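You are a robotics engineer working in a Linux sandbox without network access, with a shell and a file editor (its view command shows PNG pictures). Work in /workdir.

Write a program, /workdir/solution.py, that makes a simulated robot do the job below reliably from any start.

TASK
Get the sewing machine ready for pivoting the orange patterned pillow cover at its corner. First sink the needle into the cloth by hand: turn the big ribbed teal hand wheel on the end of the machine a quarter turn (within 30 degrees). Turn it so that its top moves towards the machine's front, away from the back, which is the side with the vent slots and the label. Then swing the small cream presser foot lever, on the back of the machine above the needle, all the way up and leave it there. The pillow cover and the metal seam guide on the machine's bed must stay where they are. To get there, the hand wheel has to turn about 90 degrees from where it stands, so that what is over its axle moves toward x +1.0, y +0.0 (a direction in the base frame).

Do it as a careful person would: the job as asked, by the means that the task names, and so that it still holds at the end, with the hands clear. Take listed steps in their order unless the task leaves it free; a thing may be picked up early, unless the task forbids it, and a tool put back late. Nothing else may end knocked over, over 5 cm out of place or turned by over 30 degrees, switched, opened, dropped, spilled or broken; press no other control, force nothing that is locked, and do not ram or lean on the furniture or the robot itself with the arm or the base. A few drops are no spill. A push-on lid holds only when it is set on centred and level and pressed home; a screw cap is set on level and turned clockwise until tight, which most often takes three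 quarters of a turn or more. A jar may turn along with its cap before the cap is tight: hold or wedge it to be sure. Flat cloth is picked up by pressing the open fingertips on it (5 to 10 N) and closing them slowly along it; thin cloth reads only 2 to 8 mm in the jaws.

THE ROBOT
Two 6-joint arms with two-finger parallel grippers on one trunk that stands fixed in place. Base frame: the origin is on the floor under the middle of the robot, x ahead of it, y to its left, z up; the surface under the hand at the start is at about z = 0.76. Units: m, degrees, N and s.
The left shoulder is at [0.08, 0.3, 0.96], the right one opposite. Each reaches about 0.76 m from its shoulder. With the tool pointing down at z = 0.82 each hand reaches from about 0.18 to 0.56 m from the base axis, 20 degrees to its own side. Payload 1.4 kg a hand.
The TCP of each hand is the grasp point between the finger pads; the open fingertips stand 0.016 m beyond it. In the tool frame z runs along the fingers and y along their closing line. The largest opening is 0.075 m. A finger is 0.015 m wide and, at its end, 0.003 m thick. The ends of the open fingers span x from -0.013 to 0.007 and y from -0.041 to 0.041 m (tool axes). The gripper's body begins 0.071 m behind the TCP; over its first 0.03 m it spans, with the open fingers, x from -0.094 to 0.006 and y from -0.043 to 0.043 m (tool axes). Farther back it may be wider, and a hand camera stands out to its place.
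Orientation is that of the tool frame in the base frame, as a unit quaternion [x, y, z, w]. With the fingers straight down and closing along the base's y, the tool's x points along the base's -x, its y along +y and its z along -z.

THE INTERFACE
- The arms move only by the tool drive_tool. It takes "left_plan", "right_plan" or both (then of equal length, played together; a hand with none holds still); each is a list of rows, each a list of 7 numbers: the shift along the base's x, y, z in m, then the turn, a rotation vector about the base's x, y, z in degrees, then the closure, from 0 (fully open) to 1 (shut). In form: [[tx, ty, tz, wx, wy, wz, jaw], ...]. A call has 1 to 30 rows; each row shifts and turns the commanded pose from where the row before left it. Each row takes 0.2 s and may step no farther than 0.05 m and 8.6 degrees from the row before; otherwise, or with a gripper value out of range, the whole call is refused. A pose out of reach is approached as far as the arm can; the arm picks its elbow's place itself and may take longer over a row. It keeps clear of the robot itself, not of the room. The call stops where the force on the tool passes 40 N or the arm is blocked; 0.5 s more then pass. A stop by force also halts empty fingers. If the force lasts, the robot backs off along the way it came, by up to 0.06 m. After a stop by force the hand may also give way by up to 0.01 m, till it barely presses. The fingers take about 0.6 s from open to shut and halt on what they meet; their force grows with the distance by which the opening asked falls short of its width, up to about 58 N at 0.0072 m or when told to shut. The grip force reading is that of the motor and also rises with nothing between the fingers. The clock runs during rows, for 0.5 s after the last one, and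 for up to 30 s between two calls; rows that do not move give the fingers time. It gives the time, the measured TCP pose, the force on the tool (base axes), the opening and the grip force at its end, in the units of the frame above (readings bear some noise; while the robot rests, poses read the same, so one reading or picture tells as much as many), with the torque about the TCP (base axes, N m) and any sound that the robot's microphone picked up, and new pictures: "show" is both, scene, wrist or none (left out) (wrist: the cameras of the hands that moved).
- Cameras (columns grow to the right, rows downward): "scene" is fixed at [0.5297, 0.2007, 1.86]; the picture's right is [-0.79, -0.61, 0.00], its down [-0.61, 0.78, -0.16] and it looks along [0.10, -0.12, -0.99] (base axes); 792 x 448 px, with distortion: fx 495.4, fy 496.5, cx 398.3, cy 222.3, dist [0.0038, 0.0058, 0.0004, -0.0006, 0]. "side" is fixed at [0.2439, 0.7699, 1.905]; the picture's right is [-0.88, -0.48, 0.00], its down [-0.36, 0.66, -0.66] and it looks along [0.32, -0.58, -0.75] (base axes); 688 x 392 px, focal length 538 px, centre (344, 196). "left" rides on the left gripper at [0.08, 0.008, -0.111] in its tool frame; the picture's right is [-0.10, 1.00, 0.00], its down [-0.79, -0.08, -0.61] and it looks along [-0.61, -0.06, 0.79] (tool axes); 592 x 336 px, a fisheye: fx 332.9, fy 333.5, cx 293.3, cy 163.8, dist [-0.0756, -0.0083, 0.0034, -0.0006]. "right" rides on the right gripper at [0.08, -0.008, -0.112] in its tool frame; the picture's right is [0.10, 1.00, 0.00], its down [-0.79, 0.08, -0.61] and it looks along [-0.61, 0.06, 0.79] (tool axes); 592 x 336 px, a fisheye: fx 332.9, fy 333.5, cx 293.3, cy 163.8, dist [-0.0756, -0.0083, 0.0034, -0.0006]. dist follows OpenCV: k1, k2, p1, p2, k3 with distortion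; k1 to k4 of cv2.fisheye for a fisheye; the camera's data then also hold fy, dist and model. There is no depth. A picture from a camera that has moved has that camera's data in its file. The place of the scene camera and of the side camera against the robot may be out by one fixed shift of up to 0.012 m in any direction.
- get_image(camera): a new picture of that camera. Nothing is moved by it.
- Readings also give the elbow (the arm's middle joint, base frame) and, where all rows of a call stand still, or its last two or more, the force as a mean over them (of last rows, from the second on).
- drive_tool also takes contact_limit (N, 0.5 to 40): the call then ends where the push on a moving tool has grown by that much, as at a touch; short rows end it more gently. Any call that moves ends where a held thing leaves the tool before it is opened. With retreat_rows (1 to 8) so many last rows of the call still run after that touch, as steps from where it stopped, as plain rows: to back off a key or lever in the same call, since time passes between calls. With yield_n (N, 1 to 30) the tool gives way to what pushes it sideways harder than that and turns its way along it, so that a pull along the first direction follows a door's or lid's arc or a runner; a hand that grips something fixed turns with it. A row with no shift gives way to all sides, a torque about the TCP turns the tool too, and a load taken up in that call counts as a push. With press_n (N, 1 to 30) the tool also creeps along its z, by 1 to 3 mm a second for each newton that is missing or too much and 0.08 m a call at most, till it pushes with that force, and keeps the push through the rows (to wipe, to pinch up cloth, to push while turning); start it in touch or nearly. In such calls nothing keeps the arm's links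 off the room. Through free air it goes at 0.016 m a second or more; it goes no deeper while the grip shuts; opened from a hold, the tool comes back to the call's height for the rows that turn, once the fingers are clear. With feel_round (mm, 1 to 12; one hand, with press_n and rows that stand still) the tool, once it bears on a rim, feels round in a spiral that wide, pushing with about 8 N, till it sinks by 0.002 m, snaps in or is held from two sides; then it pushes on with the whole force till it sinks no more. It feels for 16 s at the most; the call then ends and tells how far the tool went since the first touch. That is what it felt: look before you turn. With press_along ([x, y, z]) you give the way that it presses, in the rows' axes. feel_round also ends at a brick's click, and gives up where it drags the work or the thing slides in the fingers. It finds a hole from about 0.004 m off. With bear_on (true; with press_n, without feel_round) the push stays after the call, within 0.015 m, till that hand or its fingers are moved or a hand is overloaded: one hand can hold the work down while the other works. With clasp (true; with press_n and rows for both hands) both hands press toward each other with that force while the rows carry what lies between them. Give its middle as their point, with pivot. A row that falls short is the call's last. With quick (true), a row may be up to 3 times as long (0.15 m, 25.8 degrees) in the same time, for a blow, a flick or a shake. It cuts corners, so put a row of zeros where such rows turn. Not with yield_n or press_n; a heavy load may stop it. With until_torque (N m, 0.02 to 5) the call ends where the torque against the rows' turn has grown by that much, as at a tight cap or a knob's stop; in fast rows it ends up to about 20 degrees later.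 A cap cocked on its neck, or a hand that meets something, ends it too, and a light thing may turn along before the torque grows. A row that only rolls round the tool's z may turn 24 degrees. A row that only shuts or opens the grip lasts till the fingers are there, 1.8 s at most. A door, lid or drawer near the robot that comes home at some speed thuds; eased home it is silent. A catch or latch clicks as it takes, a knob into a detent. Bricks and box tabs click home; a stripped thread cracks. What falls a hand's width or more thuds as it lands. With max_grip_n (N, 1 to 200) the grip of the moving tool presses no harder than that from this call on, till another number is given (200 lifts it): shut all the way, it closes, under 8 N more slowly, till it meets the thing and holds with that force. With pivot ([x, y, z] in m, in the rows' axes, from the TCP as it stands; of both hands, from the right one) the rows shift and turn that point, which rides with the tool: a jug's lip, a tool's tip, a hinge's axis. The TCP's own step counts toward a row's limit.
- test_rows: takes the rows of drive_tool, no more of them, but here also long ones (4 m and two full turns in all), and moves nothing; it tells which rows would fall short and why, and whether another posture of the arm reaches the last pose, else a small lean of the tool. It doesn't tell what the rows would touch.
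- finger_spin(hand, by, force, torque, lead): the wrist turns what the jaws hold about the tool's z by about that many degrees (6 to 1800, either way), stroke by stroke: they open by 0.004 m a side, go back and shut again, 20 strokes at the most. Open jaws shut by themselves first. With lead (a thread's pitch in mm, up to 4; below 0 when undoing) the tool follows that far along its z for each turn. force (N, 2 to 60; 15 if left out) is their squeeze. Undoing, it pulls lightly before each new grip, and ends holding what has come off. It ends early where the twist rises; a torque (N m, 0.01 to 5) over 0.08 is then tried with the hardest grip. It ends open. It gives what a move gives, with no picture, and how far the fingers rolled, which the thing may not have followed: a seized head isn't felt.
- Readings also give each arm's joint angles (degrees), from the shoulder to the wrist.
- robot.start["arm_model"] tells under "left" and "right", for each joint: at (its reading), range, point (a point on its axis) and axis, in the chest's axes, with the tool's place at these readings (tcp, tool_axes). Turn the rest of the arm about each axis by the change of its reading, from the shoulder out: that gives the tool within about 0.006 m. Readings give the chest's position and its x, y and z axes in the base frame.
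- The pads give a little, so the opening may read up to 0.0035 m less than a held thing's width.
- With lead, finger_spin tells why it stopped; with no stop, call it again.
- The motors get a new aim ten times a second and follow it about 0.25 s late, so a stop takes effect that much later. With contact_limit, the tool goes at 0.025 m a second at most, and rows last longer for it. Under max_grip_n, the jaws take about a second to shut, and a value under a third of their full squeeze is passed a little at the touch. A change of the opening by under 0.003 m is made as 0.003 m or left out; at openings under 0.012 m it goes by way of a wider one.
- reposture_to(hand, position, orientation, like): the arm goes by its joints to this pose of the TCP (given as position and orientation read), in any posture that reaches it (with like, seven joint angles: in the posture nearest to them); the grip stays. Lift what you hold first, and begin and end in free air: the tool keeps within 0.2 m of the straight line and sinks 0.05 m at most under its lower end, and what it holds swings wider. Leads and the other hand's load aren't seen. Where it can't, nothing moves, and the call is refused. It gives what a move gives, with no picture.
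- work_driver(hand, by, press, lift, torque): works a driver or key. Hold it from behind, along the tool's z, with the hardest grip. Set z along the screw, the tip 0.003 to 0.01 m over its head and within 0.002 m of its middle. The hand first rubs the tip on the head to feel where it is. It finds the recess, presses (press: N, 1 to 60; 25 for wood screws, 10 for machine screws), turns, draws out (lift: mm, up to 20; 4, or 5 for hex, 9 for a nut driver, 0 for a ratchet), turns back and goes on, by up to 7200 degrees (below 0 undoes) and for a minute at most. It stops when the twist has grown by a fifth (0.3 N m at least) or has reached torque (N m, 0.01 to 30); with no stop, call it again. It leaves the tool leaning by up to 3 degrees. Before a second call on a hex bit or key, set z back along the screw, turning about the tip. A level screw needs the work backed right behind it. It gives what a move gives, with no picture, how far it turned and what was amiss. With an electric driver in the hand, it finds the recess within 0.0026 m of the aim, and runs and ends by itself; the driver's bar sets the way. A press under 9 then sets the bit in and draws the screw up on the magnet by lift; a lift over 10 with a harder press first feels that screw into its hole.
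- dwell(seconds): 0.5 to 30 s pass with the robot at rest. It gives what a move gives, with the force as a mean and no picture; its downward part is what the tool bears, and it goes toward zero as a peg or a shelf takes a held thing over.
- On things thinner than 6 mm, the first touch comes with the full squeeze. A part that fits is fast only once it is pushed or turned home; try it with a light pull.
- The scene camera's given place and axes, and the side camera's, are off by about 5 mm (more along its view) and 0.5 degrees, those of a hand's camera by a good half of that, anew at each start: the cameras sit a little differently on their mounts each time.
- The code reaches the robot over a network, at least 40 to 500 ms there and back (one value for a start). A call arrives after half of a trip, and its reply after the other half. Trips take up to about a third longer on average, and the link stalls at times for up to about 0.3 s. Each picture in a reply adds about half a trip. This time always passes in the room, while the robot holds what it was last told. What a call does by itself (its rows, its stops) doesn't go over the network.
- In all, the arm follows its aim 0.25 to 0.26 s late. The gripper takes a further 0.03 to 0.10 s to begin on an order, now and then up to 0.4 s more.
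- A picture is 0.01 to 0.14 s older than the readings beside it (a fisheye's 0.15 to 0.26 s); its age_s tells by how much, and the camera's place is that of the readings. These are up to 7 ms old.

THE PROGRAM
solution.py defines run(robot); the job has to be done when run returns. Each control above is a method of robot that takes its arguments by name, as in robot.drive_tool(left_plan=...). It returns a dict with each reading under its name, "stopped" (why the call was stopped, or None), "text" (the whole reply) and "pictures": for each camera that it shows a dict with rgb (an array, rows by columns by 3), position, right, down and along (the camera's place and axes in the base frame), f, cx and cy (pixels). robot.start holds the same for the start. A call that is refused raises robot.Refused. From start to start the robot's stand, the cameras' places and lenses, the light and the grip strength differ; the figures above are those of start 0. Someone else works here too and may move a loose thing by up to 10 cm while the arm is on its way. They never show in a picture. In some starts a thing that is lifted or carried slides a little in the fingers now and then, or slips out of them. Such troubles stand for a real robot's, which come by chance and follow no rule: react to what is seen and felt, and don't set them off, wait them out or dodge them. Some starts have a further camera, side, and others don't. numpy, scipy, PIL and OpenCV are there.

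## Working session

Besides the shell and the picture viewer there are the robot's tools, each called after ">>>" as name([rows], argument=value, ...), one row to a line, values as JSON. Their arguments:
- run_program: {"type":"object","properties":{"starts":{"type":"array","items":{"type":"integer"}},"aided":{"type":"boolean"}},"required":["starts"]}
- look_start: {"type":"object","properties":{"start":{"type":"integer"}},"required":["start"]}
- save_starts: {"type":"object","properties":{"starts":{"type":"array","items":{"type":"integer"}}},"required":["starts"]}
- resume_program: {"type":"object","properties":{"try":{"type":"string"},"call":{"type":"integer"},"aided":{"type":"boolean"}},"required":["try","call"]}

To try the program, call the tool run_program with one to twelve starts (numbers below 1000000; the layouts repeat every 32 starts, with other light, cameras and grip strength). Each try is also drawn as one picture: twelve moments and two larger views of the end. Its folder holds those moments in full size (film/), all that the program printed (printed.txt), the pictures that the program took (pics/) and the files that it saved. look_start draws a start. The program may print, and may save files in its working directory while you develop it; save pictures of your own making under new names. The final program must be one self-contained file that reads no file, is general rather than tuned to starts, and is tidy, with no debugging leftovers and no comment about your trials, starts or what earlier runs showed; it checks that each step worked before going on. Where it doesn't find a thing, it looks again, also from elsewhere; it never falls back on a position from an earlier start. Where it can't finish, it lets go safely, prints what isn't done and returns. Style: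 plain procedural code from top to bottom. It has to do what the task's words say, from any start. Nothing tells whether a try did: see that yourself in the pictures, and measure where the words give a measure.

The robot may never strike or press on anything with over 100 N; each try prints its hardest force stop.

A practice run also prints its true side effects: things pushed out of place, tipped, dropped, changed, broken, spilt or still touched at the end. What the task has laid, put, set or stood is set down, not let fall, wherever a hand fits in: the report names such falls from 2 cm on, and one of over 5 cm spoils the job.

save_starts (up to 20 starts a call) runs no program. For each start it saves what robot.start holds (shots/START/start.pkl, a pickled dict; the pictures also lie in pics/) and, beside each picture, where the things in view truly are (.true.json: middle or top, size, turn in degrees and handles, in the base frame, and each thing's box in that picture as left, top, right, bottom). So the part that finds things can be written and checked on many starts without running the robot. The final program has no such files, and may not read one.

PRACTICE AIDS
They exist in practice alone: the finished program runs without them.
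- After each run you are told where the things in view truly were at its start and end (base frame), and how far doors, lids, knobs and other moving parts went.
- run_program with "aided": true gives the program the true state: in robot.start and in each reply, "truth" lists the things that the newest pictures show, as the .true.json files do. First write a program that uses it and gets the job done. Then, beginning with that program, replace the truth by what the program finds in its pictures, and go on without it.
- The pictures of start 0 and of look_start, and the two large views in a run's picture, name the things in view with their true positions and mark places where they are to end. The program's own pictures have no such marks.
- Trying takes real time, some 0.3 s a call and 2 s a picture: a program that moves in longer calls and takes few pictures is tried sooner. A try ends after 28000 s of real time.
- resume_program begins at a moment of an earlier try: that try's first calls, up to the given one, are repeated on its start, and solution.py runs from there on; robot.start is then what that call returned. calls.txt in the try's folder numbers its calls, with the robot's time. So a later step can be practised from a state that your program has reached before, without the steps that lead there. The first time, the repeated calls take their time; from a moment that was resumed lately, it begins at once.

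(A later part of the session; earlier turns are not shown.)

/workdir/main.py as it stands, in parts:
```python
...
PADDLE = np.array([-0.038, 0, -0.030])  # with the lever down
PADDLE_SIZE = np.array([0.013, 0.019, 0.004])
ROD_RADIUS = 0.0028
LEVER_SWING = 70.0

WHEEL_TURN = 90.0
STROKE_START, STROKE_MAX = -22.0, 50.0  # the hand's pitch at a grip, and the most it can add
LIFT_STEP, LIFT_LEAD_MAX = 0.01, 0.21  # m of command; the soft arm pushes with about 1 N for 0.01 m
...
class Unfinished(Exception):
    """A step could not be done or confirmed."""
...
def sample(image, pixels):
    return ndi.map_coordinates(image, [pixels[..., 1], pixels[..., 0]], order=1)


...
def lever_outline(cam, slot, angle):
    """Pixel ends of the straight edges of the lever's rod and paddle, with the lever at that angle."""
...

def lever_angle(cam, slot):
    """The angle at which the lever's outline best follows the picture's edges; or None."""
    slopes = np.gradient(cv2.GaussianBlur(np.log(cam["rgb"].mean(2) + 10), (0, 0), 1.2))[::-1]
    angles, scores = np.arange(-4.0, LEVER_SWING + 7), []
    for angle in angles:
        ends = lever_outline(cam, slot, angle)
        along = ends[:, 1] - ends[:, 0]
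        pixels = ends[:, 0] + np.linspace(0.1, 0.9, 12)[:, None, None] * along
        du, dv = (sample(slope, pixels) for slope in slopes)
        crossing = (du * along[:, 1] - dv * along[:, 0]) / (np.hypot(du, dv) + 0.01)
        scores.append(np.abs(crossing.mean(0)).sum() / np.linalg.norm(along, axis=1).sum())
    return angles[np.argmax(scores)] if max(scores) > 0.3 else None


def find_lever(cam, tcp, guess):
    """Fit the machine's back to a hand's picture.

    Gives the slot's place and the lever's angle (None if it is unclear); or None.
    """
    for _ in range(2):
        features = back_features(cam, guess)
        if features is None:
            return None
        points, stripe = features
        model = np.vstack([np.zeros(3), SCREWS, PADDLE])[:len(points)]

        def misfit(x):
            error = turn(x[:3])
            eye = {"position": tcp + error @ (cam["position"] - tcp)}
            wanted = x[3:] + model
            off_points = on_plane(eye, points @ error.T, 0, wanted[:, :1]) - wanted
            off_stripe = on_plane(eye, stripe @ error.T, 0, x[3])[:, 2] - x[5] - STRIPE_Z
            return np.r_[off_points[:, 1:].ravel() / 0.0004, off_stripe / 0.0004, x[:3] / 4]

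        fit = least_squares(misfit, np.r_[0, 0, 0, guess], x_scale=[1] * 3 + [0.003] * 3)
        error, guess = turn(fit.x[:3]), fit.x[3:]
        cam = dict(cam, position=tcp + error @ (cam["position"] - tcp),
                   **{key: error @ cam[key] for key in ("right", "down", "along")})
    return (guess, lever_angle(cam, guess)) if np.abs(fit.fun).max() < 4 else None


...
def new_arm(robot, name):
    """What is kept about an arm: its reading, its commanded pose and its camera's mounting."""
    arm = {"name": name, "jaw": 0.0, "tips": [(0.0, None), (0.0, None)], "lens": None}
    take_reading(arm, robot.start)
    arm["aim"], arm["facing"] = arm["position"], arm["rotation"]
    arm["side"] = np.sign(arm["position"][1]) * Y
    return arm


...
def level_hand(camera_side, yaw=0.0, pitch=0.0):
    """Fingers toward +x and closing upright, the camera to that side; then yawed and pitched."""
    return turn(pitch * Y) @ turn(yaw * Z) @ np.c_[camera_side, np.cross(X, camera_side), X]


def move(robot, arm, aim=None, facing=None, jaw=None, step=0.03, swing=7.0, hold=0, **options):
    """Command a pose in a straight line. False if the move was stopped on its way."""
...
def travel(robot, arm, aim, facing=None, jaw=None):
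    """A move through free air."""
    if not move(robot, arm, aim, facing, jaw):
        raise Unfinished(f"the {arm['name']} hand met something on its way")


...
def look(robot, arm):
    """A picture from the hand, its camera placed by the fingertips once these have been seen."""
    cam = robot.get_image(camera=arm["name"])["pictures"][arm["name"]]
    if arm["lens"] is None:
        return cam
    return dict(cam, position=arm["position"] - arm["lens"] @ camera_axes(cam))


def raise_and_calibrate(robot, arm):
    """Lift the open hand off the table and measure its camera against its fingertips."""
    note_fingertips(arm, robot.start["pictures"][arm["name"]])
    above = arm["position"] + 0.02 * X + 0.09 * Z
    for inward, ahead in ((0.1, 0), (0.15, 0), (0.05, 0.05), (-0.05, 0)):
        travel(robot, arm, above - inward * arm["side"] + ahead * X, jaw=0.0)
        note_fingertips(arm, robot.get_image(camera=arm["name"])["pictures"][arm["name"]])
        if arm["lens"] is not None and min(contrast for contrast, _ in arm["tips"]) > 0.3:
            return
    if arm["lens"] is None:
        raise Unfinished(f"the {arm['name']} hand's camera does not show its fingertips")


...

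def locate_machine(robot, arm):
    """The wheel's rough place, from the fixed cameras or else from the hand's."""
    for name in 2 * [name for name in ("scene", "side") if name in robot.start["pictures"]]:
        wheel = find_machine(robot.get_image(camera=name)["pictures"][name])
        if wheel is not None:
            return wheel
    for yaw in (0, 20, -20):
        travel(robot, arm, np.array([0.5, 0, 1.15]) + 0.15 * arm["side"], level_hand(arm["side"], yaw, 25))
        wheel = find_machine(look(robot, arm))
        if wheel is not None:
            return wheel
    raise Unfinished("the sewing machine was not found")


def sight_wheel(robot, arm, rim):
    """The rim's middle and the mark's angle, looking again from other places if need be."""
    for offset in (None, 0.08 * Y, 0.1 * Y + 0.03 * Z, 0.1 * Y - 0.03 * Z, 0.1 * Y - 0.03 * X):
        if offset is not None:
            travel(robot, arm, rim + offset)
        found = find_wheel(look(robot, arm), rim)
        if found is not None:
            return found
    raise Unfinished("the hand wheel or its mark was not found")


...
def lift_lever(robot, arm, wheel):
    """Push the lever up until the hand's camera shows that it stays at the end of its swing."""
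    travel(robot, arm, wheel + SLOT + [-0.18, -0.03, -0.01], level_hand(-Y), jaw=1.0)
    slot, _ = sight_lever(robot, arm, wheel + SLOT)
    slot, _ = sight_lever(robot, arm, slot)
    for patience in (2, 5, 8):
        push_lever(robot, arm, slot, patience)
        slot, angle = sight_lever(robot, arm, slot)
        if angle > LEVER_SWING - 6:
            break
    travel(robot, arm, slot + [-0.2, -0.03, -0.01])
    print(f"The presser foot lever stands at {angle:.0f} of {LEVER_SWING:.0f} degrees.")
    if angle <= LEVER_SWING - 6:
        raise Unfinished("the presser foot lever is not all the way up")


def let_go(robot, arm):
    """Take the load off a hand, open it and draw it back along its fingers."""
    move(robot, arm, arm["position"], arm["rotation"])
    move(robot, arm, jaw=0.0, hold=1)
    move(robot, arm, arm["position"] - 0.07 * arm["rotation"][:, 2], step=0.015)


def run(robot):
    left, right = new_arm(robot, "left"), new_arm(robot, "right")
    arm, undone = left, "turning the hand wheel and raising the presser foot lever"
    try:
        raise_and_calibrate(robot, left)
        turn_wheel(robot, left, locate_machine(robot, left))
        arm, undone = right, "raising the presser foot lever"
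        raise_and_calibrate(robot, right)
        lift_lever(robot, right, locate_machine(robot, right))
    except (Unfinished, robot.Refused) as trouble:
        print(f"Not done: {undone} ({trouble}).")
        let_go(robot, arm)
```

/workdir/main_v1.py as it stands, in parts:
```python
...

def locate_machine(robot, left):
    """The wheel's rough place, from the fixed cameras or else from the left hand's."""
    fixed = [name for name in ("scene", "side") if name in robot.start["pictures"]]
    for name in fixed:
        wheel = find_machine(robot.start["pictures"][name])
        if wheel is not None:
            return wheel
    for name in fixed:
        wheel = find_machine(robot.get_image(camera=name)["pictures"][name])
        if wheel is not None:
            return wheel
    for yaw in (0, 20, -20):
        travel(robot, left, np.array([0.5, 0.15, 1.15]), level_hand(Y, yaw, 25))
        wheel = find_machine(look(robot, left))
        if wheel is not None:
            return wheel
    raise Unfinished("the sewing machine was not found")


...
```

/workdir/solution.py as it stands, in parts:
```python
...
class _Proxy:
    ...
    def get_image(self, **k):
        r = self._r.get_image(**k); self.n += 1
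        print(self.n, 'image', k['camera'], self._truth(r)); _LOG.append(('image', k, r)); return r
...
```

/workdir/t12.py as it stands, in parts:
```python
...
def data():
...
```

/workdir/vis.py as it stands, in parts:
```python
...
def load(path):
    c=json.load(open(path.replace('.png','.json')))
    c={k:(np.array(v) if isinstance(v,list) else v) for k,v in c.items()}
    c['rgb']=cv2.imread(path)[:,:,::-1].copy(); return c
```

```bash
cd /workdir && python - <<'E'
s=open('main.py').read()
a=s.index('def lever_angle'); b=s.index('def find_lever')
s=s[:a]+'''def lever_angle(cam, slot):
    """The angle at which the lever's outline best follows the picture's edges; or None."""
    grey = cv2.GaussianBlur(cam["rgb"].mean(2), (0, 0), 1.2)
    slopes = np.gradient(grey / np.percentile(grey, 80))[::-1]
    angles, scores = np.arange(-4.0, LEVER_SWING + 7), []
    for angle in angles:
        ends = lever_outline(cam, slot, angle)
        along = ends[:, 1] - ends[:, 0]
        lengths = np.linalg.norm(along, axis=1)
        normals = along[:, ::-1] * [1, -1] / lengths[:, None]
        pixels = ends[:, 0] + np.linspace(0.15, 0.85, 10)[:, None, None] * along
        pixels = np.array([pixels - 4 * normals, pixels, pixels + 4 * normals])
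        across = sum(sample(slope, pixels) * part for slope, part in zip(slopes, normals.T))
        steps = np.abs(np.median(across, axis=1))
        sharpness = (steps[1] - (steps[0] + steps[2]) / 2) / (steps.max(0) + 0.007)
        scores.append(np.average(sharpness, weights=lengths))
    return angles[np.argmax(scores)] if max(scores) > 0.3 else None


'''+s[b:]
s=s.replace("PADDLE_SIZE = np.array([0.013, 0.019, 0.004])\nROD_RADIUS = 0.0028","PADDLE_SIZE = np.array([0.012, 0.019, 0.005])\nROD_RADIUS = 0.003")
s=s.replace("LEVER_SWING = 70.0\n","LEVER_SWING = 70.0\nLEVER_UP = 62.0  # least angle in a picture, which is good to a few degrees, that counts as up\n")
s=s.replace("if angle > LEVER_SWING - 6:","if angle >= LEVER_UP:").replace("if angle <= LEVER_SWING - 6:","if angle < LEVER_UP:")
open('main.py','w').write(s)
E
cat > t14.py <<'E'
from t12 import *
print([(a,None if (m:=lever_angle(c,s)) is None else float(m)) for c,s,a in data()])
E
python t14.py; cat main.py wrap.txt > solution.py
```

```text
[(-0.0, 0.0), (-0.0, -1.0), (-0.0, -3.0), (8.1, 6.0), (68.9, 72.0), (-0.0, -1.0), (-0.0, -1.0), (68.9, 67.0), (-0.0, -1.0), (-0.0, -1.0), (69.0, 67.0), (-0.0, -1.0), (-0.0, -2.0), (68.9, 67.0)]
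```

>>> run_program(starts=[4,5,6,7,8,9], aided=true)

```text
start 4: the program ran to its end; ended at 110 s after 81 calls; force stops 0; side effects: none; picture: runs/008_start4/film.png
truly, at the start (base frame, m): hand wheel middle [0.692, 0.16, 1.006], turned to 0.0 degrees (shut 0.0, open 360.0); presser foot lever middle [0.631, -0.16, 0.957], turned to -0.0 degrees (shut 0.0, open 70.0); pillow front panel middle [0.605, -0.239, 0.792], its own corners [[0.705, -0.363, 0.761], [0.717, -0.138, 0.843], [0.54, -0.092, 0.767], [0.606, -0.254, 0.766]], 71% lying open; magnetic seam guide middle [0.692, -0.126, 0.846], turned 90.0 degrees; practice square middle [0.45, 0.34, 0.76], its own corners [[0.515, 0.275, 0.76], [0.515, 0.405, 0.76], [0.385, 0.405, 0.76], [0.385, 0.275, 0.76]], 100% lying open; sewing machine cord middle [0.519, -0.256, 0.772]; thread spool middle [0.254, 0.31, 0.802], turned 90.0 degrees; thread spool middle [0.254, 0.258, 0.802], turned 90.0 degrees; thread spool middle [0.254, 0.362, 0.802], turned 90.0 degrees; thread spool middle [0.254, 0.206, 0.802], turned 90.0 degrees; thread spool middle [0.254, 0.414, 0.802], turned 90.0 degrees; thread rack middle [0.23, 0.31, 0.788], turned 90.0 degrees; thread spool middle [0.206, 0.31, 0.802], turned 90.0 degrees; thread spool middle [0.206, 0.258, 0.802], turned 90.0 degrees; thread spool middle [0.206, 0.362, 0.802], turned 90.0 degrees; thread spool middle [0.206, 0.206, 0.802], turned 90.0 degrees
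truly, at the end (base frame, m): hand wheel middle [0.692, 0.16, 1.006], turned to 92.8 degrees (shut 0.0, open 360.0); presser foot lever middle [0.627, -0.16, 0.995], turned to 68.9 degrees (shut 0.0, open 70.0); pillow front panel middle [0.604, -0.239, 0.792], its own corners [[0.705, -0.363, 0.761], [0.717, -0.138, 0.843], [0.54, -0.092, 0.767], [0.606, -0.254, 0.766]], 71% lying open; magnetic seam guide middle [0.692, -0.126, 0.846], turned 90.0 degrees; sewing machine cord middle [0.519, -0.256, 0.772]; pillow back panel middle [0.606, -0.239, 0.792], its own corners [[0.707, -0.363, 0.76], [0.717, -0.138, 0.841], [0.541, -0.092, 0.767], [0.609, -0.254, 0.767]], 71% lying open; presser foot middle [0.689, -0.149, 0.875], slid to 0.0059 (shut -0.002, open 0.006); carrying handle middle [0.665, -0.065, 1.06], turned to -0.0 degrees (shut 0.0, open 90.0); needle bar middle [0.699, -0.148, 0.877], slid to -0.0181 (shut -0.018, open 0.013); thread tension dial middle [0.749, -0.195, 1.008], turned to -0.0 degrees (shut -80.0, open 80.0); practice square middle [0.45, 0.34, 0.76], its own corners [[0.515, 0.275, 0.76], [0.515, 0.405, 0.76], [0.385, 0.405, 0.76], [0.385, 0.275, 0.76]], 100% lying open; winder spindle middle [0.708, 0.096, 1.062], turned to 0.0 degrees (shut 0.0, open 360.0); sewing machine middle [0.718, -0.039, 0.931], turned 90.0 degrees; thread spool middle [0.254, 0.258, 0.802], turned 90.0 degrees; thread spool middle [0.254, 0.31, 0.802], turned 90.0 degrees; power switch middle [0.709, 0.15, 0.865], turned to 12.0 degrees (shut -12.0, open 12.0)
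truly, parts that move: hand wheel turns from 0 (shut) to 360 (open) degrees: 0 at the start, -0.6 to 92.8 on the way, 92.8 at the end; presser foot lever turns from 0 (shut) to 70 (open) degrees: -0 at the start, -0 to 70 on the way, 68.9 at the end; winder spindle turns from 0 (shut) to 360 (open) degrees: -0 at the start, -0 to -0 on the way, 0 at the end; power switch turns from -12 (shut) to 12 (open) degrees: 12 at the start, 12 to 12 on the way, 12 at the end; stitch pattern dial turns from -60 (shut) to 60 (open) degrees: -60 at the start, -60 to -60 on the way, -60 at the end; stitch length dial turns from -90 (shut) to 90 (open) degrees: -30 at the start, -30 to -30 on the way, -30 at the end; carrying handle turns from 0 (shut) to 90 (open) degrees: -0 at the start, -0 to -0 on the way, -0 at the end; presser foot slides from -2 (shut) to 6 (open) mm: -0.9 at the start, -0.9 to 6 on the way, 5.9 at the end

start 5: the program ran to its end; ended at 107 s after 90 calls; force stops 0; side effects: none; picture: runs/008_start5/film.png
truly, at the start (base frame, m): hand wheel middle [0.742, 0.16, 1.006], turned to 0.0 degrees (shut 0.0, open 360.0); presser foot lever middle [0.681, -0.16, 0.957], turned to -0.0 degrees (shut 0.0, open 70.0); pillow front panel middle [0.655, -0.239, 0.792], its own corners [[0.755, -0.363, 0.761], [0.767, -0.138, 0.843], [0.59, -0.092, 0.767], [0.656, -0.254, 0.766]], 71% lying open; magnetic seam guide middle [0.742, -0.126, 0.846], turned 90.0 degrees; thread spool middle [0.304, 0.31, 0.802], turned 90.0 degrees; thread spool middle [0.304, 0.258, 0.802], turned 90.0 degrees; thread spool middle [0.304, 0.362, 0.802], turned 90.0 degrees; thread spool middle [0.304, 0.206, 0.802], turned 90.0 degrees; thread spool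 middle [0.256, 0.31, 0.802], turned 90.0 degrees; practice square middle [0.5, 0.34, 0.76], its own corners [[0.565, 0.275, 0.76], [0.565, 0.405, 0.76], [0.435, 0.405, 0.76], [0.435, 0.275, 0.76]], 100% lying open; thread rack middle [0.28, 0.31, 0.788], turned 90.0 degrees; thread spool middle [0.304, 0.414, 0.802], turned 90.0 degrees; thread spool middle [0.256, 0.258, 0.802], turned 90.0 degrees; thread spool middle [0.256, 0.362, 0.802], turned 90.0 degrees; thread spool middle [0.256, 0.206, 0.802], turned 90.0 degrees; thread spool middle [0.256, 0.414, 0.802], turned 90.0 degrees
truly, at the end (base frame, m): hand wheel middle [0.742, 0.16, 1.006], turned to 88.2 degrees (shut 0.0, open 360.0); presser foot lever middle [0.677, -0.16, 0.995], turned to 68.9 degrees (shut 0.0, open 70.0); pillow front panel middle [0.654, -0.239, 0.792], its own corners [[0.755, -0.363, 0.761], [0.767, -0.138, 0.843], [0.59, -0.092, 0.767], [0.656, -0.254, 0.766]], 71% lying open; magnetic seam guide middle [0.742, -0.126, 0.846], turned 90.0 degrees; sewing machine cord middle [0.569, -0.256, 0.772]; pillow back panel middle [0.656, -0.239, 0.792], its own corners [[0.757, -0.363, 0.76], [0.768, -0.138, 0.841], [0.591, -0.092, 0.767], [0.659, -0.254, 0.767]], 71% lying open; presser foot middle [0.739, -0.149, 0.875], slid to 0.0059 (shut -0.002, open 0.006); needle bar middle [0.749, -0.148, 0.877], slid to -0.0179 (shut -0.018, open 0.013); carrying handle middle [0.715, -0.065, 1.06], turned to -0.0 degrees (shut 0.0, open 90.0); practice square middle [0.5, 0.34, 0.76], its own corners [[0.565, 0.275, 0.76], [0.565, 0.405, 0.76], [0.435, 0.405, 0.76], [0.435, 0.275, 0.76]], 100% lying open; winder spindle middle [0.758, 0.096, 1.062], turned to 0.0 degrees (shut 0.0, open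 360.0); power switch middle [0.759, 0.15, 0.865], turned to 12.0 degrees (shut -12.0, open 12.0); thread tension dial middle [0.799, -0.195, 1.008], turned to 0.0 degrees (shut -80.0, open 80.0); bobbin middle [0.715, 0.278, 0.769], turned -150.0 degrees; empty bobbin middle [0.715, 0.308, 0.769], turned -110.0 degrees; bobbin middle [0.715, 0.338, 0.769], turned -70.0 degrees
truly, parts that move: hand wheel turns from 0 (shut) to 360 (open) degrees: 0 at the start, 0 to 88.2 on the way, 88.2 at the end; presser foot lever turns from 0 (shut) to 70 (open) degrees: -0 at the start, -0 to 70 on the way, 68.9 at the end; winder spindle turns from 0 (shut) to 360 (open) degrees: -0 at the start, -0 to -0 on the way, 0 at the end; power switch turns from -12 (shut) to 12 (open) degrees: 12 at the start, 12 to 12 on the way, 12 at the end; stitch pattern dial turns from -60 (shut) to 60 (open) degrees: -60 at the start, -60 to -60 on the way, -60 at the end; carrying handle turns from 0 (shut) to 90 (open) degrees: -0 at the start, -0 to -0 on the way, -0 at the end; stitch length dial turns from -90 (shut) to 90 (open) degrees: -30 at the start, -30 to -30 on the way, -30 at the end; presser foot slides from -2 (shut) to 6 (open) mm: -0.9 at the start, -0.9 to 6 on the way, 5.9 at the end

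start 6: the program ran to its end; ended at 135 s after 108 calls; force stops 0; side effects: none; picture: runs/008_start6/film.png
truly, at the start (base frame, m): hand wheel middle [0.742, 0.21, 1.006], turned to 0.0 degrees (shut 0.0, open 360.0); presser foot lever middle [0.681, -0.11, 0.957], turned to -0.0 degrees (shut 0.0, open 70.0); pillow front panel middle [0.655, -0.189, 0.792], its own corners [[0.755, -0.313, 0.761], [0.767, -0.088, 0.843], [0.59, -0.042, 0.767], [0.656, -0.204, 0.766]], 71% lying open; magnetic seam guide middle [0.742, -0.076, 0.846], turned 90.0 degrees; thread spool middle [0.304, 0.308, 0.802], turned 90.0 degrees; thread spool middle [0.304, 0.256, 0.802], turned 90.0 degrees; thread spool middle [0.304, 0.36, 0.802], turned 90.0 degrees; thread spool middle [0.256, 0.308, 0.802], turned 90.0 degrees; thread spool middle [0.304, 0.412, 0.802], turned 90.0 degrees; thread spool middle [0.256, 0.256, 0.802], turned 90.0 degrees; thread spool middle [0.256, 0.36, 0.802], turned 90.0 degrees; thread rack middle [0.28, 0.36, 0.788], turned 90.0 degrees; practice square middle [0.5, 0.39, 0.76], its own corners [[0.565, 0.325, 0.76], [0.565, 0.455, 0.76], [0.435, 0.455, 0.76], [0.435, 0.325, 0.76]], 100% lying open; thread spool middle [0.256, 0.412, 0.802], turned 90.0 degrees; thread spool middle [0.304, 0.464, 0.802], turned 90.0 degrees; sewing machine cord middle [0.569, -0.206, 0.772]
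truly, at the end (base frame, m): hand wheel middle [0.742, 0.21, 1.006], turned to 87.2 degrees (shut 0.0, open 360.0); presser foot lever middle [0.677, -0.11, 0.995], turned to 68.9 degrees (shut 0.0, open 70.0); pillow front panel middle [0.654, -0.189, 0.792], its own corners [[0.755, -0.313, 0.761], [0.767, -0.088, 0.843], [0.59, -0.042, 0.767], [0.656, -0.204, 0.766]], 71% lying open; magnetic seam guide middle [0.742, -0.076, 0.846], turned 90.0 degrees; sewing machine cord middle [0.569, -0.206, 0.772]; presser foot middle [0.739, -0.099, 0.875], slid to 0.0059 (shut -0.002, open 0.006); practice square middle [0.5, 0.39, 0.76], its own corners [[0.565, 0.325, 0.76], [0.565, 0.455, 0.76], [0.435, 0.455, 0.76], [0.435, 0.325, 0.76]], 100% lying open; needle bar middle [0.749, -0.098, 0.877], slid to -0.0178 (shut -0.018, open 0.013); carrying handle middle [0.715, -0.015, 1.06], turned to -0.0 degrees (shut 0.0, open 90.0); power switch middle [0.759, 0.2, 0.865], turned to 12.0 degrees (shut -12.0, open 12.0); winder spindle middle [0.758, 0.146, 1.062], turned to 0.0 degrees (shut 0.0, open 360.0); bobbin middle [0.715, 0.328, 0.769], turned -150.0 degrees; empty bobbin middle [0.715, 0.358, 0.769], turned -110.0 degrees; thread tension dial middle [0.799, -0.145, 1.008], turned to -0.0 degrees (shut -80.0, open 80.0); bobbin middle [0.715, 0.388, 0.769], turned -70.0 degrees; bobbin tray middle [0.73, 0.37, 0.766], turned 90.0 degrees
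truly, parts that move: hand wheel turns from 0 (shut) to 360 (open) degrees: 0 at the start, -0.3 to 88.2 on the way, 87.2 at the end; presser foot lever turns from 0 (shut) to 70 (open) degrees: -0 at the start, -0 to 70 on the way, 68.9 at the end; power switch turns from -12 (shut) to 12 (open) degrees: 12 at the start, 12 to 12 on the way, 12 at the end; winder spindle turns from 0 (shut) to 360 (open) degrees: -0 at the start, -0 to -0 on the way, 0 at the end; stitch pattern dial turns from -60 (shut) to 60 (open) degrees: -60 at the start, -60 to -60 on the way, -60 at the end; stitch length dial turns from -90 (shut) to 90 (open) degrees: -30 at the start, -30 to -30 on the way, -30 at the end; carrying handle turns from 0 (shut) to 90 (open) degrees: -0 at the start, -0 to -0 on the way, -0 at the end; presser foot slides from -2 (shut) to 6 (open) mm: -0.9 at the start, -0.9 to 6 on the way, 5.9 at the end

start 7: the program ran to its end; ended at 100 s after 72 calls; force stops 0; side effects: none; picture: runs/008_start7/film.png
truly, at the start (base frame, m): hand wheel middle [0.692, 0.16, 1.006], turned to 0.0 degrees (shut 0.0, open 360.0); presser foot lever middle [0.631, -0.16, 0.957], turned to -0.0 degrees (shut 0.0, open 70.0); pillow front panel middle [0.605, -0.239, 0.792], its own corners [[0.705, -0.363, 0.761], [0.717, -0.138, 0.843], [0.54, -0.092, 0.767], [0.606, -0.254, 0.766]], 71% lying open; magnetic seam guide middle [0.692, -0.126, 0.846], turned 90.0 degrees; practice square middle [0.45, 0.34, 0.76], its own corners [[0.515, 0.275, 0.76], [0.515, 0.405, 0.76], [0.385, 0.405, 0.76], [0.385, 0.275, 0.76]], 100% lying open; thread spool middle [0.254, 0.31, 0.802], turned 90.0 degrees; thread spool middle [0.254, 0.258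, 0.802], turned 90.0 degrees; sewing machine cord middle [0.519, -0.256, 0.772]; thread spool middle [0.254, 0.362, 0.802], turned 90.0 degrees; thread spool middle [0.254, 0.206, 0.802], turned 90.0 degrees; thread spool middle [0.254, 0.414, 0.802], turned 90.0 degrees; thread rack middle [0.23, 0.31, 0.788], turned 90.0 degrees; thread spool middle [0.206, 0.31, 0.802], turned 90.0 degrees; thread spool middle [0.206, 0.258, 0.802], turned 90.0 degrees; thread spool middle [0.206, 0.362, 0.802], turned 90.0 degrees; thread spool middle [0.206, 0.206, 0.802], turned 90.0 degrees
truly, at the end (base frame, m): hand wheel middle [0.692, 0.16, 1.006], turned to 90.7 degrees (shut 0.0, open 360.0); presser foot lever middle [0.627, -0.16, 0.995], turned to 68.9 degrees (shut 0.0, open 70.0); pillow front panel middle [0.604, -0.239, 0.792], its own corners [[0.705, -0.363, 0.761], [0.717, -0.138, 0.843], [0.54, -0.092, 0.767], [0.606, -0.254, 0.766]], 71% lying open; magnetic seam guide middle [0.692, -0.126, 0.846], turned 90.0 degrees; sewing machine cord middle [0.519, -0.256, 0.772]; pillow back panel middle [0.606, -0.239, 0.792], its own corners [[0.707, -0.363, 0.76], [0.717, -0.138, 0.841], [0.541, -0.092, 0.767], [0.609, -0.254, 0.767]], 71% lying open; presser foot middle [0.689, -0.149, 0.875], slid to 0.0059 (shut -0.002, open 0.006); needle bar middle [0.699, -0.148, 0.877], slid to -0.018 (shut -0.018, open 0.013); carrying handle middle [0.665, -0.065, 1.06], turned to -0.0 degrees (shut 0.0, open 90.0); practice square middle [0.45, 0.34, 0.76], its own corners [[0.515, 0.275, 0.76], [0.515, 0.405, 0.76], [0.385, 0.405, 0.76], [0.385, 0.275, 0.76]], 100% lying open; thread tension dial middle [0.749, -0.195, 1.008], turned to -0.0 degrees (shut -80.0,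 open 80.0); winder spindle middle [0.708, 0.096, 1.062], turned to -0.0 degrees (shut 0.0, open 360.0); sewing machine middle [0.718, -0.039, 0.931], turned 90.0 degrees; power switch middle [0.709, 0.15, 0.865], turned to 12.0 degrees (shut -12.0, open 12.0); bobbin middle [0.665, 0.278, 0.769], turned -150.0 degrees; empty bobbin middle [0.665, 0.308, 0.769], turned -110.0 degrees
truly, parts that move: hand wheel turns from 0 (shut) to 360 (open) degrees: 0 at the start, 0 to 90.7 on the way, 90.7 at the end; presser foot lever turns from 0 (shut) to 70 (open) degrees: -0 at the start, -0 to 70 on the way, 68.9 at the end; power switch turns from -12 (shut) to 12 (open) degrees: 12 at the start, 12 to 12 on the way, 12 at the end; winder spindle turns from 0 (shut) to 360 (open) degrees: -0 at the start, -0 to -0 on the way, -0 at the end; stitch pattern dial turns from -60 (shut) to 60 (open) degrees: -60 at the start, -60 to -60 on the way, -60 at the end; stitch length dial turns from -90 (shut) to 90 (open) degrees: -30 at the start, -30 to -30 on the way, -30 at the end; carrying handle turns from 0 (shut) to 90 (open) degrees: -0 at the start, -0 to -0 on the way, -0 at the end; presser foot slides from -2 (shut) to 6 (open) mm: -0.9 at the start, -0.9 to 6 on the way, 5.9 at the end

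start 8: the program ran to its end; ended at 123 s after 91 calls; force stops 0; side effects: none; picture: runs/008_start8/film.png
truly, at the start (base frame, m): hand wheel middle [0.742, 0.16, 1.006], turned to 0.0 degrees (shut 0.0, open 360.0); presser foot lever middle [0.681, -0.16, 0.957], turned to -0.0 degrees (shut 0.0, open 70.0); pillow front panel middle [0.655, -0.239, 0.792], its own corners [[0.755, -0.363, 0.761], [0.767, -0.138, 0.843], [0.59, -0.092, 0.767], [0.656, -0.254, 0.766]], 71% lying open; magnetic seam guide middle [0.742, -0.126, 0.846], turned 90.0 degrees; thread spool middle [0.304, 0.31, 0.802], turned 90.0 degrees; thread spool middle [0.304, 0.258, 0.802], turned 90.0 degrees; thread spool middle [0.304, 0.362, 0.802], turned 90.0 degrees; thread spool middle [0.304, 0.206, 0.802], turned 90.0 degrees; thread spool middle [0.256, 0.31, 0.802], turned 90.0 degrees; practice square middle [0.5, 0.34, 0.76], its own corners [[0.565, 0.275, 0.76], [0.565, 0.405, 0.76], [0.435, 0.405, 0.76], [0.435, 0.275, 0.76]], 100% lying open; thread rack middle [0.28, 0.31, 0.788], turned 90.0 degrees; thread spool middle [0.256, 0.258, 0.802], turned 90.0 degrees; thread spool middle [0.304, 0.414, 0.802], turned 90.0 degrees; thread spool middle [0.256, 0.362, 0.802], turned 90.0 degrees; thread spool middle [0.256, 0.206, 0.802], turned 90.0 degrees; thread spool middle [0.256, 0.414, 0.802], turned 90.0 degrees
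truly, at the end (base frame, m): hand wheel middle [0.742, 0.16, 1.006], turned to 88.7 degrees (shut 0.0, open 360.0); presser foot lever middle [0.677, -0.16, 0.995], turned to 68.9 degrees (shut 0.0, open 70.0); pillow front panel middle [0.654, -0.239, 0.792], its own corners [[0.755, -0.363, 0.761], [0.767, -0.138, 0.843], [0.59, -0.092, 0.767], [0.656, -0.254, 0.766]], 71% lying open; magnetic seam guide middle [0.742, -0.126, 0.846], turned 90.0 degrees; sewing machine cord middle [0.569, -0.256, 0.772]; presser foot middle [0.739, -0.149, 0.875], slid to 0.0059 (shut -0.002, open 0.006); needle bar middle [0.749, -0.148, 0.877], slid to -0.0179 (shut -0.018, open 0.013); carrying handle middle [0.715, -0.065, 1.06], turned to -0.0 degrees (shut 0.0, open 90.0); practice square middle [0.5, 0.34, 0.76], its own corners [[0.565, 0.275, 0.76], [0.565, 0.405, 0.76], [0.435, 0.405, 0.76], [0.435, 0.275, 0.76]], 100% lying open; thread tension dial middle [0.799, -0.195, 1.008], turned to -0.0 degrees (shut -80.0, open 80.0); winder spindle middle [0.758, 0.096, 1.062], turned to 0.0 degrees (shut 0.0, open 360.0); power switch middle [0.759, 0.15, 0.865], turned to 12.0 degrees (shut -12.0, open 12.0); sewing machine middle [0.768, -0.039, 0.931], turned 90.0 degrees; bobbin middle [0.715, 0.278, 0.769], turned -150.0 degrees; empty bobbin middle [0.715, 0.308, 0.769], turned -110.0 degrees; bobbin middle [0.715, 0.338, 0.769], turned -70.0 degrees
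truly, parts that move: hand wheel turns from 0 (shut) to 360 (open) degrees: 0 at the start, 0 to 88.7 on the way, 88.7 at the end; presser foot lever turns from 0 (shut) to 70 (open) degrees: -0 at the start, -0 to 70 on the way, 68.9 at the end; winder spindle turns from 0 (shut) to 360 (open) degrees: -0 at the start, -0 to -0 on the way, 0 at the end; stitch pattern dial turns from -60 (shut) to 60 (open) degrees: -60 at the start, -60 to -60 on the way, -60 at the end; power switch turns from -12 (shut) to 12 (open) degrees: 12 at the start, 12 to 12 on the way, 12 at the end; stitch length dial turns from -90 (shut) to 90 (open) degrees: -30 at the start, -30 to -30 on the way, -30 at the end; carrying handle turns from 0 (shut) to 90 (open) degrees: -0 at the start, -0 to -0 on the way, -0 at the end; presser foot slides from -2 (shut) to 6 (open) mm: -0.9 at the start, -0.9 to 6 on the way, 5.9 at the end

start 9: the program ran to its end; ended at 109 s after 76 calls; force stops 0; side effects: none; picture: runs/008_start9/film.png
truly, at the start (base frame, m): hand wheel middle [0.742, 0.21, 1.006], turned to 0.0 degrees (shut 0.0, open 360.0); presser foot lever middle [0.681, -0.11, 0.957], turned to -0.0 degrees (shut 0.0, open 70.0); pillow front panel middle [0.655, -0.189, 0.792], its own corners [[0.755, -0.313, 0.761], [0.767, -0.088, 0.843], [0.59, -0.042, 0.767], [0.656, -0.204, 0.766]], 71% lying open; magnetic seam guide middle [0.742, -0.076, 0.846], turned 90.0 degrees; thread spool middle [0.304, 0.308, 0.802], turned 90.0 degrees; thread spool middle [0.304, 0.256, 0.802], turned 90.0 degrees; thread spool middle [0.304, 0.36, 0.802], turned 90.0 degrees; thread spool middle [0.256, 0.308, 0.802], turned 90.0 degrees; thread spool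 middle [0.256, 0.256, 0.802], turned 90.0 degrees; thread spool middle [0.304, 0.412, 0.802], turned 90.0 degrees; thread spool middle [0.256, 0.36, 0.802], turned 90.0 degrees; thread rack middle [0.28, 0.36, 0.788], turned 90.0 degrees; practice square middle [0.5, 0.39, 0.76], its own corners [[0.565, 0.325, 0.76], [0.565, 0.455, 0.76], [0.435, 0.455, 0.76], [0.435, 0.325, 0.76]], 100% lying open; thread spool middle [0.256, 0.412, 0.802], turned 90.0 degrees; thread spool middle [0.304, 0.464, 0.802], turned 90.0 degrees; sewing machine cord middle [0.569, -0.206, 0.772]
truly, at the end (base frame, m): hand wheel middle [0.742, 0.21, 1.006], turned to 92.5 degrees (shut 0.0, open 360.0); presser foot lever middle [0.677, -0.11, 0.995], turned to 68.9 degrees (shut 0.0, open 70.0); pillow front panel middle [0.654, -0.189, 0.792], its own corners [[0.755, -0.313, 0.761], [0.767, -0.088, 0.843], [0.59, -0.042, 0.767], [0.656, -0.204, 0.766]], 71% lying open; magnetic seam guide middle [0.742, -0.076, 0.846], turned 90.0 degrees; sewing machine cord middle [0.569, -0.206, 0.772]; pillow back panel middle [0.656, -0.189, 0.792], its own corners [[0.757, -0.313, 0.76], [0.768, -0.088, 0.841], [0.591, -0.042, 0.767], [0.659, -0.204, 0.767]], 71% lying open; presser foot middle [0.739, -0.099, 0.875], slid to 0.0059 (shut -0.002, open 0.006); needle bar middle [0.749, -0.098, 0.877], slid to -0.0181 (shut -0.018, open 0.013); carrying handle middle [0.715, -0.015, 1.06], turned to -0.0 degrees (shut 0.0, open 90.0); practice square middle [0.5, 0.39, 0.76], its own corners [[0.565, 0.325, 0.76], [0.565, 0.455, 0.76], [0.435, 0.455, 0.76], [0.435, 0.325, 0.76]], 100% lying open; winder spindle middle [0.758, 0.146, 1.062], turned to 0.0 degrees (shut 0.0, open 360.0); power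 switch middle [0.759, 0.2, 0.865], turned to 12.0 degrees (shut -12.0, open 12.0); sewing machine middle [0.768, 0.011, 0.931], turned 90.0 degrees; bobbin middle [0.715, 0.328, 0.769], turned -150.0 degrees; empty bobbin middle [0.715, 0.358, 0.769], turned -110.0 degrees; bobbin middle [0.715, 0.388, 0.769], turned -70.0 degrees
truly, parts that move: hand wheel turns from 0 (shut) to 360 (open) degrees: 0 at the start, 0 to 92.5 on the way, 92.5 at the end; presser foot lever turns from 0 (shut) to 70 (open) degrees: -0 at the start, -0 to 70 on the way, 68.9 at the end; winder spindle turns from 0 (shut) to 360 (open) degrees: -0 at the start, -0 to -0 on the way, 0 at the end; power switch turns from -12 (shut) to 12 (open) degrees: 12 at the start, 12 to 12 on the way, 12 at the end; stitch pattern dial turns from -60 (shut) to 60 (open) degrees: -60 at the start, -60 to -60 on the way, -60 at the end; stitch length dial turns from -90 (shut) to 90 (open) degrees: -30 at the start, -30 to -30 on the way, -30 at the end; carrying handle turns from 0 (shut) to 90 (open) degrees: -0 at the start, -0 to -0 on the way, -0 at the end; presser foot slides from -2 (shut) to 6 (open) mm: -0.9 at the start, -0.9 to 6 on the way, 5.9 at the end
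```

```bash
cd /workdir && cat > margins.py <<'E'
import pickle,sys,numpy as np,re
np.set_printoptions(precision=1,suppress=True,linewidth=220)
for d in sys.argv[1:]:
    L=pickle.load(open(d+'/log.pkl','rb')); txt=open(d+'/printed.txt').read()
    print('==',d,[l for l in txt.split('\n') if l.startswith(('The','Not'))])
    tips=[[round(float(v),2) for v in re.findall(r'float64\(([-\d.e]+)\)',l)] for l in txt.split('\n') if 'note_fing' in l]
    print(' tips',tips)
    print(' machine',[None if r is None else (r*1000).round().tolist() for k,a,r in L if k=='find_machine'])
    print(' wheel',[None if r is None else (*(r[0]*1000).round().astype(int).tolist(),int(r[1])) for k,a,r in L if k=='find_wheel'])
    print(' lever',[None if r is None else (*(r[0]*1000).round().astype(int).tolist(),r[1] if r[1] is None else int(r[1])) for k,a,r in L if k=='find_lever'])
    st=L[0][2]; aim={h:np.array(st[h+'_position']) for h in('left','right')}; lead=[];zs=[];slot=None;F={'left':[], 'right':[]};grips=[]
    for k,a,r in L:
        if k=='find_lever' and r is not None and not zs: slot=r[0]
        if k!='drive': continue
        h='left' if 'left_plan' in a else 'right'; rows=np.array(a[h+'_plan']); aim[h]=aim[h]+rows[:,:3].sum(0)
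        p=np.array(r[h+'_position']); F[h].append(np.linalg.norm(r[h+'_ft_force']))
        if r['stopped']: print('  STOP',r['stopped']); aim[h]=p
        if 'max_grip_n' in a: grips.append((r['left_gripper_width'],r['left_finger_force']))
        if h=='right' and abs(rows[:,2].sum()-.01)<1e-9: lead.append((aim[h]-p)[2]*1000); zs.append((p-slot)*1000)
    zs=np.array(zs)
    print(' grips',grips,'maxF',{h:round(float(max(v)),1) for h,v in F.items() if v})
    if lead:
        i=np.diff(zs[:,2]).argmax(); print(' lead before snap %.0f, max %.0f; z before snap %.0f, top'%(lead[i],max(lead),zs[i,2]),zs[-3:,2])
E
python margins.py runs/007_* runs/008_*
```

```text
== runs/007_start1 ['The hand wheel is turned by 88 degrees.', 'The presser foot lever stands at 68 of 70 degrees.']
 tips [[0.6, 0.14], [0.6, 0.46], [0.46, 0.53], [0.46, 0.53]]
 machine [[696.0, 156.0, 1006.0], [696.0, 156.0, 1006.0]]
 wheel [(686, 172, 1008, 0), (686, 170, 1011, 0), (686, 170, 1011, 0), (686, 169, 1010, 49), (686, 169, 1010, 88)]
 lever [(666, -159, 976, -4), (666, -155, 975, -3), (667, -162, 978, 68)]
 grips [(0.0696, 33.8), (0.0696, 35.2)] maxF {'left': 9.8, 'right': 10.5}
 lead before snap 53, max 58; z before snap -10, top [14.4 15.  14.7]
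== runs/007_start2 ['The hand wheel is turned by 89 degrees.', 'The presser foot lever stands at 68 of 70 degrees.']
 tips [[0.64, 0.23], [0.64, 0.25], [0.64, 0.5], [0.48, 0.56], [0.52, 0.56]]
 machine [[738.0, 168.0, 1006.0], [738.0, 165.0, 1006.0]]
 wheel [(751, 170, 1005, 2), (750, 167, 1005, 1), (750, 166, 1005, 53), (750, 165, 1005, 90)]
 lever [(710, -161, 978, -3), (712, -159, 978, -3), (712, -163, 981, 68)]
 grips [(0.0694, 33.4), (0.0699, 34.2)] maxF {'left': 11.0, 'right': 12.6}
 lead before snap 56, max 70; z before snap -11, top [15.7 15.  14.8]
== runs/007_start3 ['The hand wheel is turned by 86 degrees.', 'The presser foot lever stands at 66 of 70 degrees.']
 tips [[0.61, 0.04], [0.61, 0.53], [0.49, 0.54], [0.56, 0.56]]
 machine [[744.0, 210.0, 1006.0], [744.0, 210.0, 1006.0]]
 wheel [(728, 217, 1014, 358), (729, 221, 1017, 358), (729, 221, 1017, 358), (729, 221, 1018, 45), (729, 220, 1018, 45), (729, 221, 1017, 84)]
 lever [(721, -108, 969, -4), (717, -108, 972, -4), (718, -110, 972, 66)]
 grips [(0.0698, 30.1), (0.0696, 30.3)] maxF {'left': 12.7, 'right': 12.2}
 lead before snap 61, max 61; z before snap -17, top [11.6 12.3 12.7]
== runs/008_start4 ['The hand wheel is turned by 92 degrees.', 'The presser foot lever stands at 68 of 70 degrees.']
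 tips [[0.59, 0.2], [0.59, 0.52], [0.51, 0.52], [0.51, 0.52]]
 machine [[690.0, 153.0, 1006.0], [690.0, 153.0, 1006.0]]
 wheel [(723, 174, 984, 6), (724, 168, 987, 3), (723, 168, 987, 3), (724, 167, 989, 3), (723, 167, 987, 56), (724, 167, 987, 95)]
 lever [(677, -154, 972, -1), (673, -154, 974, -2), (675, -157, 973, 68)]
 grips [(0.0699, 35.4), (0.0701, 34.7)] maxF {'left': 16.9, 'right': 11.1}
 lead before snap 61, max 62; z before snap -16, top [11.2 12.  12.3]
== runs/008_start5 ['The hand wheel is turned by 89 degrees.', 'The presser foot lever stands at 70 of 70 degrees.']
 tips [[0.63, 0.2], [0.63, 0.26], [0.63, 0.53], [0.47, 0.53], [0.53, 0.53]]
 machine [[759.0, 159.0, 1006.0], [759.0, 159.0, 1006.0]]
 wheel [(736, 173, 1015, 2), (736, 171, 1013, 3), (736, 169, 1013, 3), (736, 169, 1013, 54), (736, 170, 1013, 92)]
 lever [(700, -162, 991, -2), (703, -157, 989, -1), (707, -160, 988, 70)]
 grips [(0.07, 33.0), (0.0703, 33.2)] maxF {'left': 12.0, 'right': 13.4}
 lead before snap 64, max 75; z before snap -1, top [17.2 17.7 17.7]
== runs/008_start6 ['The hand wheel is turned by 85 degrees.', 'The presser foot lever stands at 70 of 70 degrees.']
 tips [[0.59, 0.0], [0.59, 0.57], [0.46, 0.58], [0.52, 0.58]]
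 machine [[741.0, 201.0, 1006.0], [741.0, 201.0, 1006.0]]
 wheel [(725, 220, 1010, 357), (726, 221, 1017, 357), (726, 221, 1017, 357), (726, 220, 1016, 357), (726, 220, 1016, 357), (726, 220, 1016, 42), (726, 221, 1017, 81), (726, 222, 1017, 82)]
 lever [(691, -108, 1001, -2), (694, -104, 999, -1), (696, -107, 1000, 70)]
 grips [(0.0703, 34.3), (0.07, 33.6)] maxF {'left': 11.8, 'right': 12.9}
 lead before snap 51, max 65; z before snap -8, top [17.2 16.9 17.6]
== runs/008_start7 ['The hand wheel is turned by 89 degrees.', 'The presser foot lever stands at 67 of 70 degrees.']
 tips [[0.63, 0.13], [0.63, 0.51], [0.48, 0.54], [0.48, 0.54]]
 machine [[690.0, 168.0, 1006.0], [690.0, 168.0, 1006.0]]
 wheel [(696, 174, 1000, 4), (698, 174, 1000, 4), (698, 172, 1000, 53), (698, 172, 1001, 93)]
 lever [(676, -157, 968, -1), (673, -160, 970, -2), (675, -161, 970, 67)]
 grips [(0.0694, 33.8), (0.0698, 35.1)] maxF {'left': 9.2, 'right': 11.0}
 lead before snap 64, max 64; z before snap -18, top [10.6 11.4 11.9]
== runs/008_start8 ['The hand wheel is turned by 87 degrees.', 'The presser foot lever stands at 69 of 70 degrees.']
 tips [[0.63, 0.05], [0.63, 0.28], [0.63, 0.5], [0.48, 0.51], [0.56, 0.53]]
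 machine [[735.0, 162.0, 1006.0], [735.0, 162.0, 1006.0]]
 wheel [(736, 175, 1008, 0), (736, 173, 1010, 0), (736, 171, 1012, 0), (736, 172, 1010, 47), (736, 173, 1011, 47), (736, 171, 1011, 87)]
 lever [(697, -159, 996, -2), (703, -154, 996, -1), (705, -159, 995, 69)]
 grips [(0.0698, 32.8), (0.0694, 31.3)] maxF {'left': 11.5, 'right': 15.0}
 lead before snap 73, max 78; z before snap -8, top [16.5 16.9 16.9]
== runs/008_start9 ['The hand wheel is turned by 91 degrees.', 'The presser foot lever stands at 67 of 70 degrees.']
 tips [[0.58, 0.2], [0.58, 0.54], [0.52, 0.58], [0.55, 0.58]]
 machine [[738.0, 213.0, 1006.0], [738.0, 213.0, 1006.0]]
 wheel [(745, 219, 1003, 1), (745, 221, 1005, 0), (744, 221, 1005, 0), (744, 218, 1005, 50), (744, 218, 1004, 91)]
 lever [(713, -106, 976, 0), (712, -108, 977, -1), (713, -111, 980, 67)]
 grips [(0.0697, 35.2), (0.0701, 36.0)] maxF {'left': 15.0, 'right': 9.6}
 lead before snap 66, max 69; z before snap -12, top [15.8 16.1 15.9]
```

View /workdir/runs/008_start6/film.png

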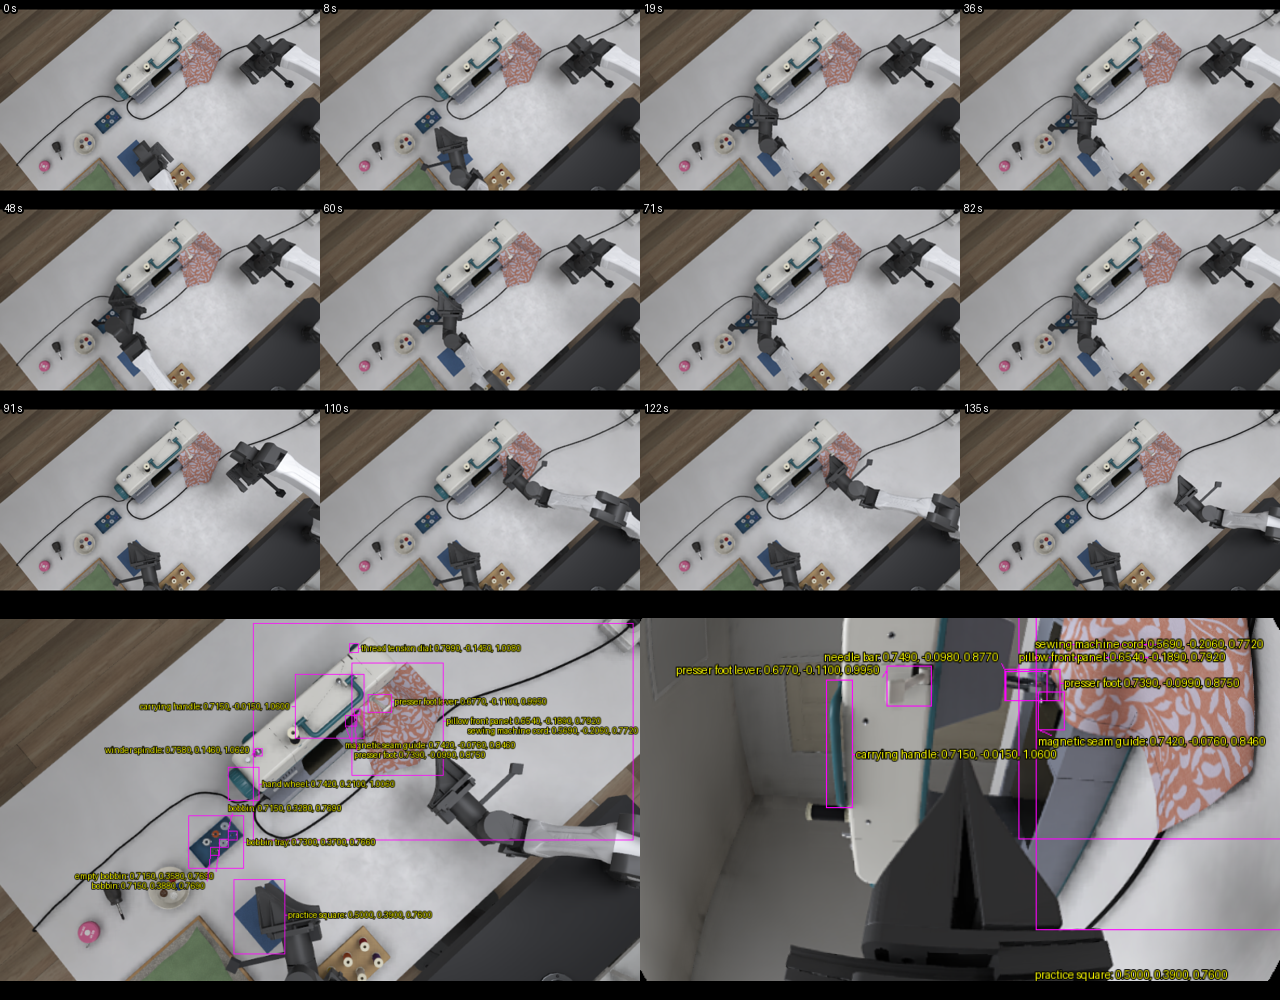

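```bash
cd /workdir && python - <<'E'
s=open('main.py').read()
a=s.index('def locate_machine'); b=s.index('def sight_wheel')
s=s[:a]+'''def locate_machine(robot, left):
    """The wheel's rough place, from the fixed cameras or else from the left hand's."""
    for name in 2 * [name for name in ("scene", "side") if name in robot.start["pictures"]]:
        wheel = find_machine(robot.get_image(camera=name)["pictures"][name])
        if wheel is not None:
            return wheel
    for yaw in (15, 30, 0):
        travel(robot, left, np.array([0.5, 0.18, 1.2]), level_hand(Y, yaw, 35))
        wheel = find_machine(look(robot, left))
        if wheel is not None:
            return wheel
    raise Unfinished("the sewing machine was not found")


'''+s[b:]
s=s.replace('''    arm["side"] = np.sign(arm["position"][1]) * Y
''','')
s=s.replace('''    for inward, ahead in ((0.1, 0), (0.15, 0), (0.05, 0.05), (-0.05, 0)):
        travel(robot, arm, above - inward * arm["side"] + ahead * X, jaw=0.0)
''','''    inward = -np.sign(above[1]) * Y
    for offset in (0.1 * inward, 0.15 * inward, 0.05 * inward + 0.05 * X, -0.05 * inward):
        travel(robot, arm, above + offset, jaw=0.0)
''')
s=s.replace("lift_lever(robot, right, locate_machine(robot, right))","lift_lever(robot, right, locate_machine(robot, left))")
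s=s.replace('''    """Take the load off a hand, open it and draw it back along its fingers."""
    move(robot, arm, arm["position"], arm["rotation"])
    move(robot, arm, jaw=0.0, hold=1)
''','''    """Take the load off a hand, open it if it holds something and draw it back along its fingers."""
    move(robot, arm, arm["position"], arm["rotation"])
    if arm["width"] > 0.005:
        move(robot, arm, jaw=0.0, hold=1)
''')
open('main.py','w').write(s)
E
cat > faults.txt <<'E'

_fm, _fw, _fl, _pl = find_machine, find_wheel, find_lever, push_lever
_N = {'w': 0, 'l': 0, 'p': 0}
def find_machine(cam):
    return _fm(cam) if cam.get('model') == 'fisheye' else None
def find_wheel(cam, guess):
    _N['w'] += 1; o = _fw(cam, guess); print('   real wheel', o and ((o[0] * 1000).round(1), o[1]))
    return None if _N['w'] in (1, 2, 3, 4, 7) else o
def find_lever(cam, tcp, guess):
    _N['l'] += 1; o = _fl(cam, tcp, guess); print('   real lever', o and ((o[0] * 1000).round(1), o[1]))
    return None if _N['l'] in (1, 2, 3, 4, 8, 9, 10, 11) else o
def push_lever(robot, arm, slot, patience):
    global LIFT_LEAD_MAX
    _N['p'] += 1; LIFT_LEAD_MAX = 0.04 if _N['p'] == 1 else 0.21
    _pl(robot, arm, slot, patience)
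E
cat main.py faults.txt wrap.txt > solution.py
```

```text
(no output)
```

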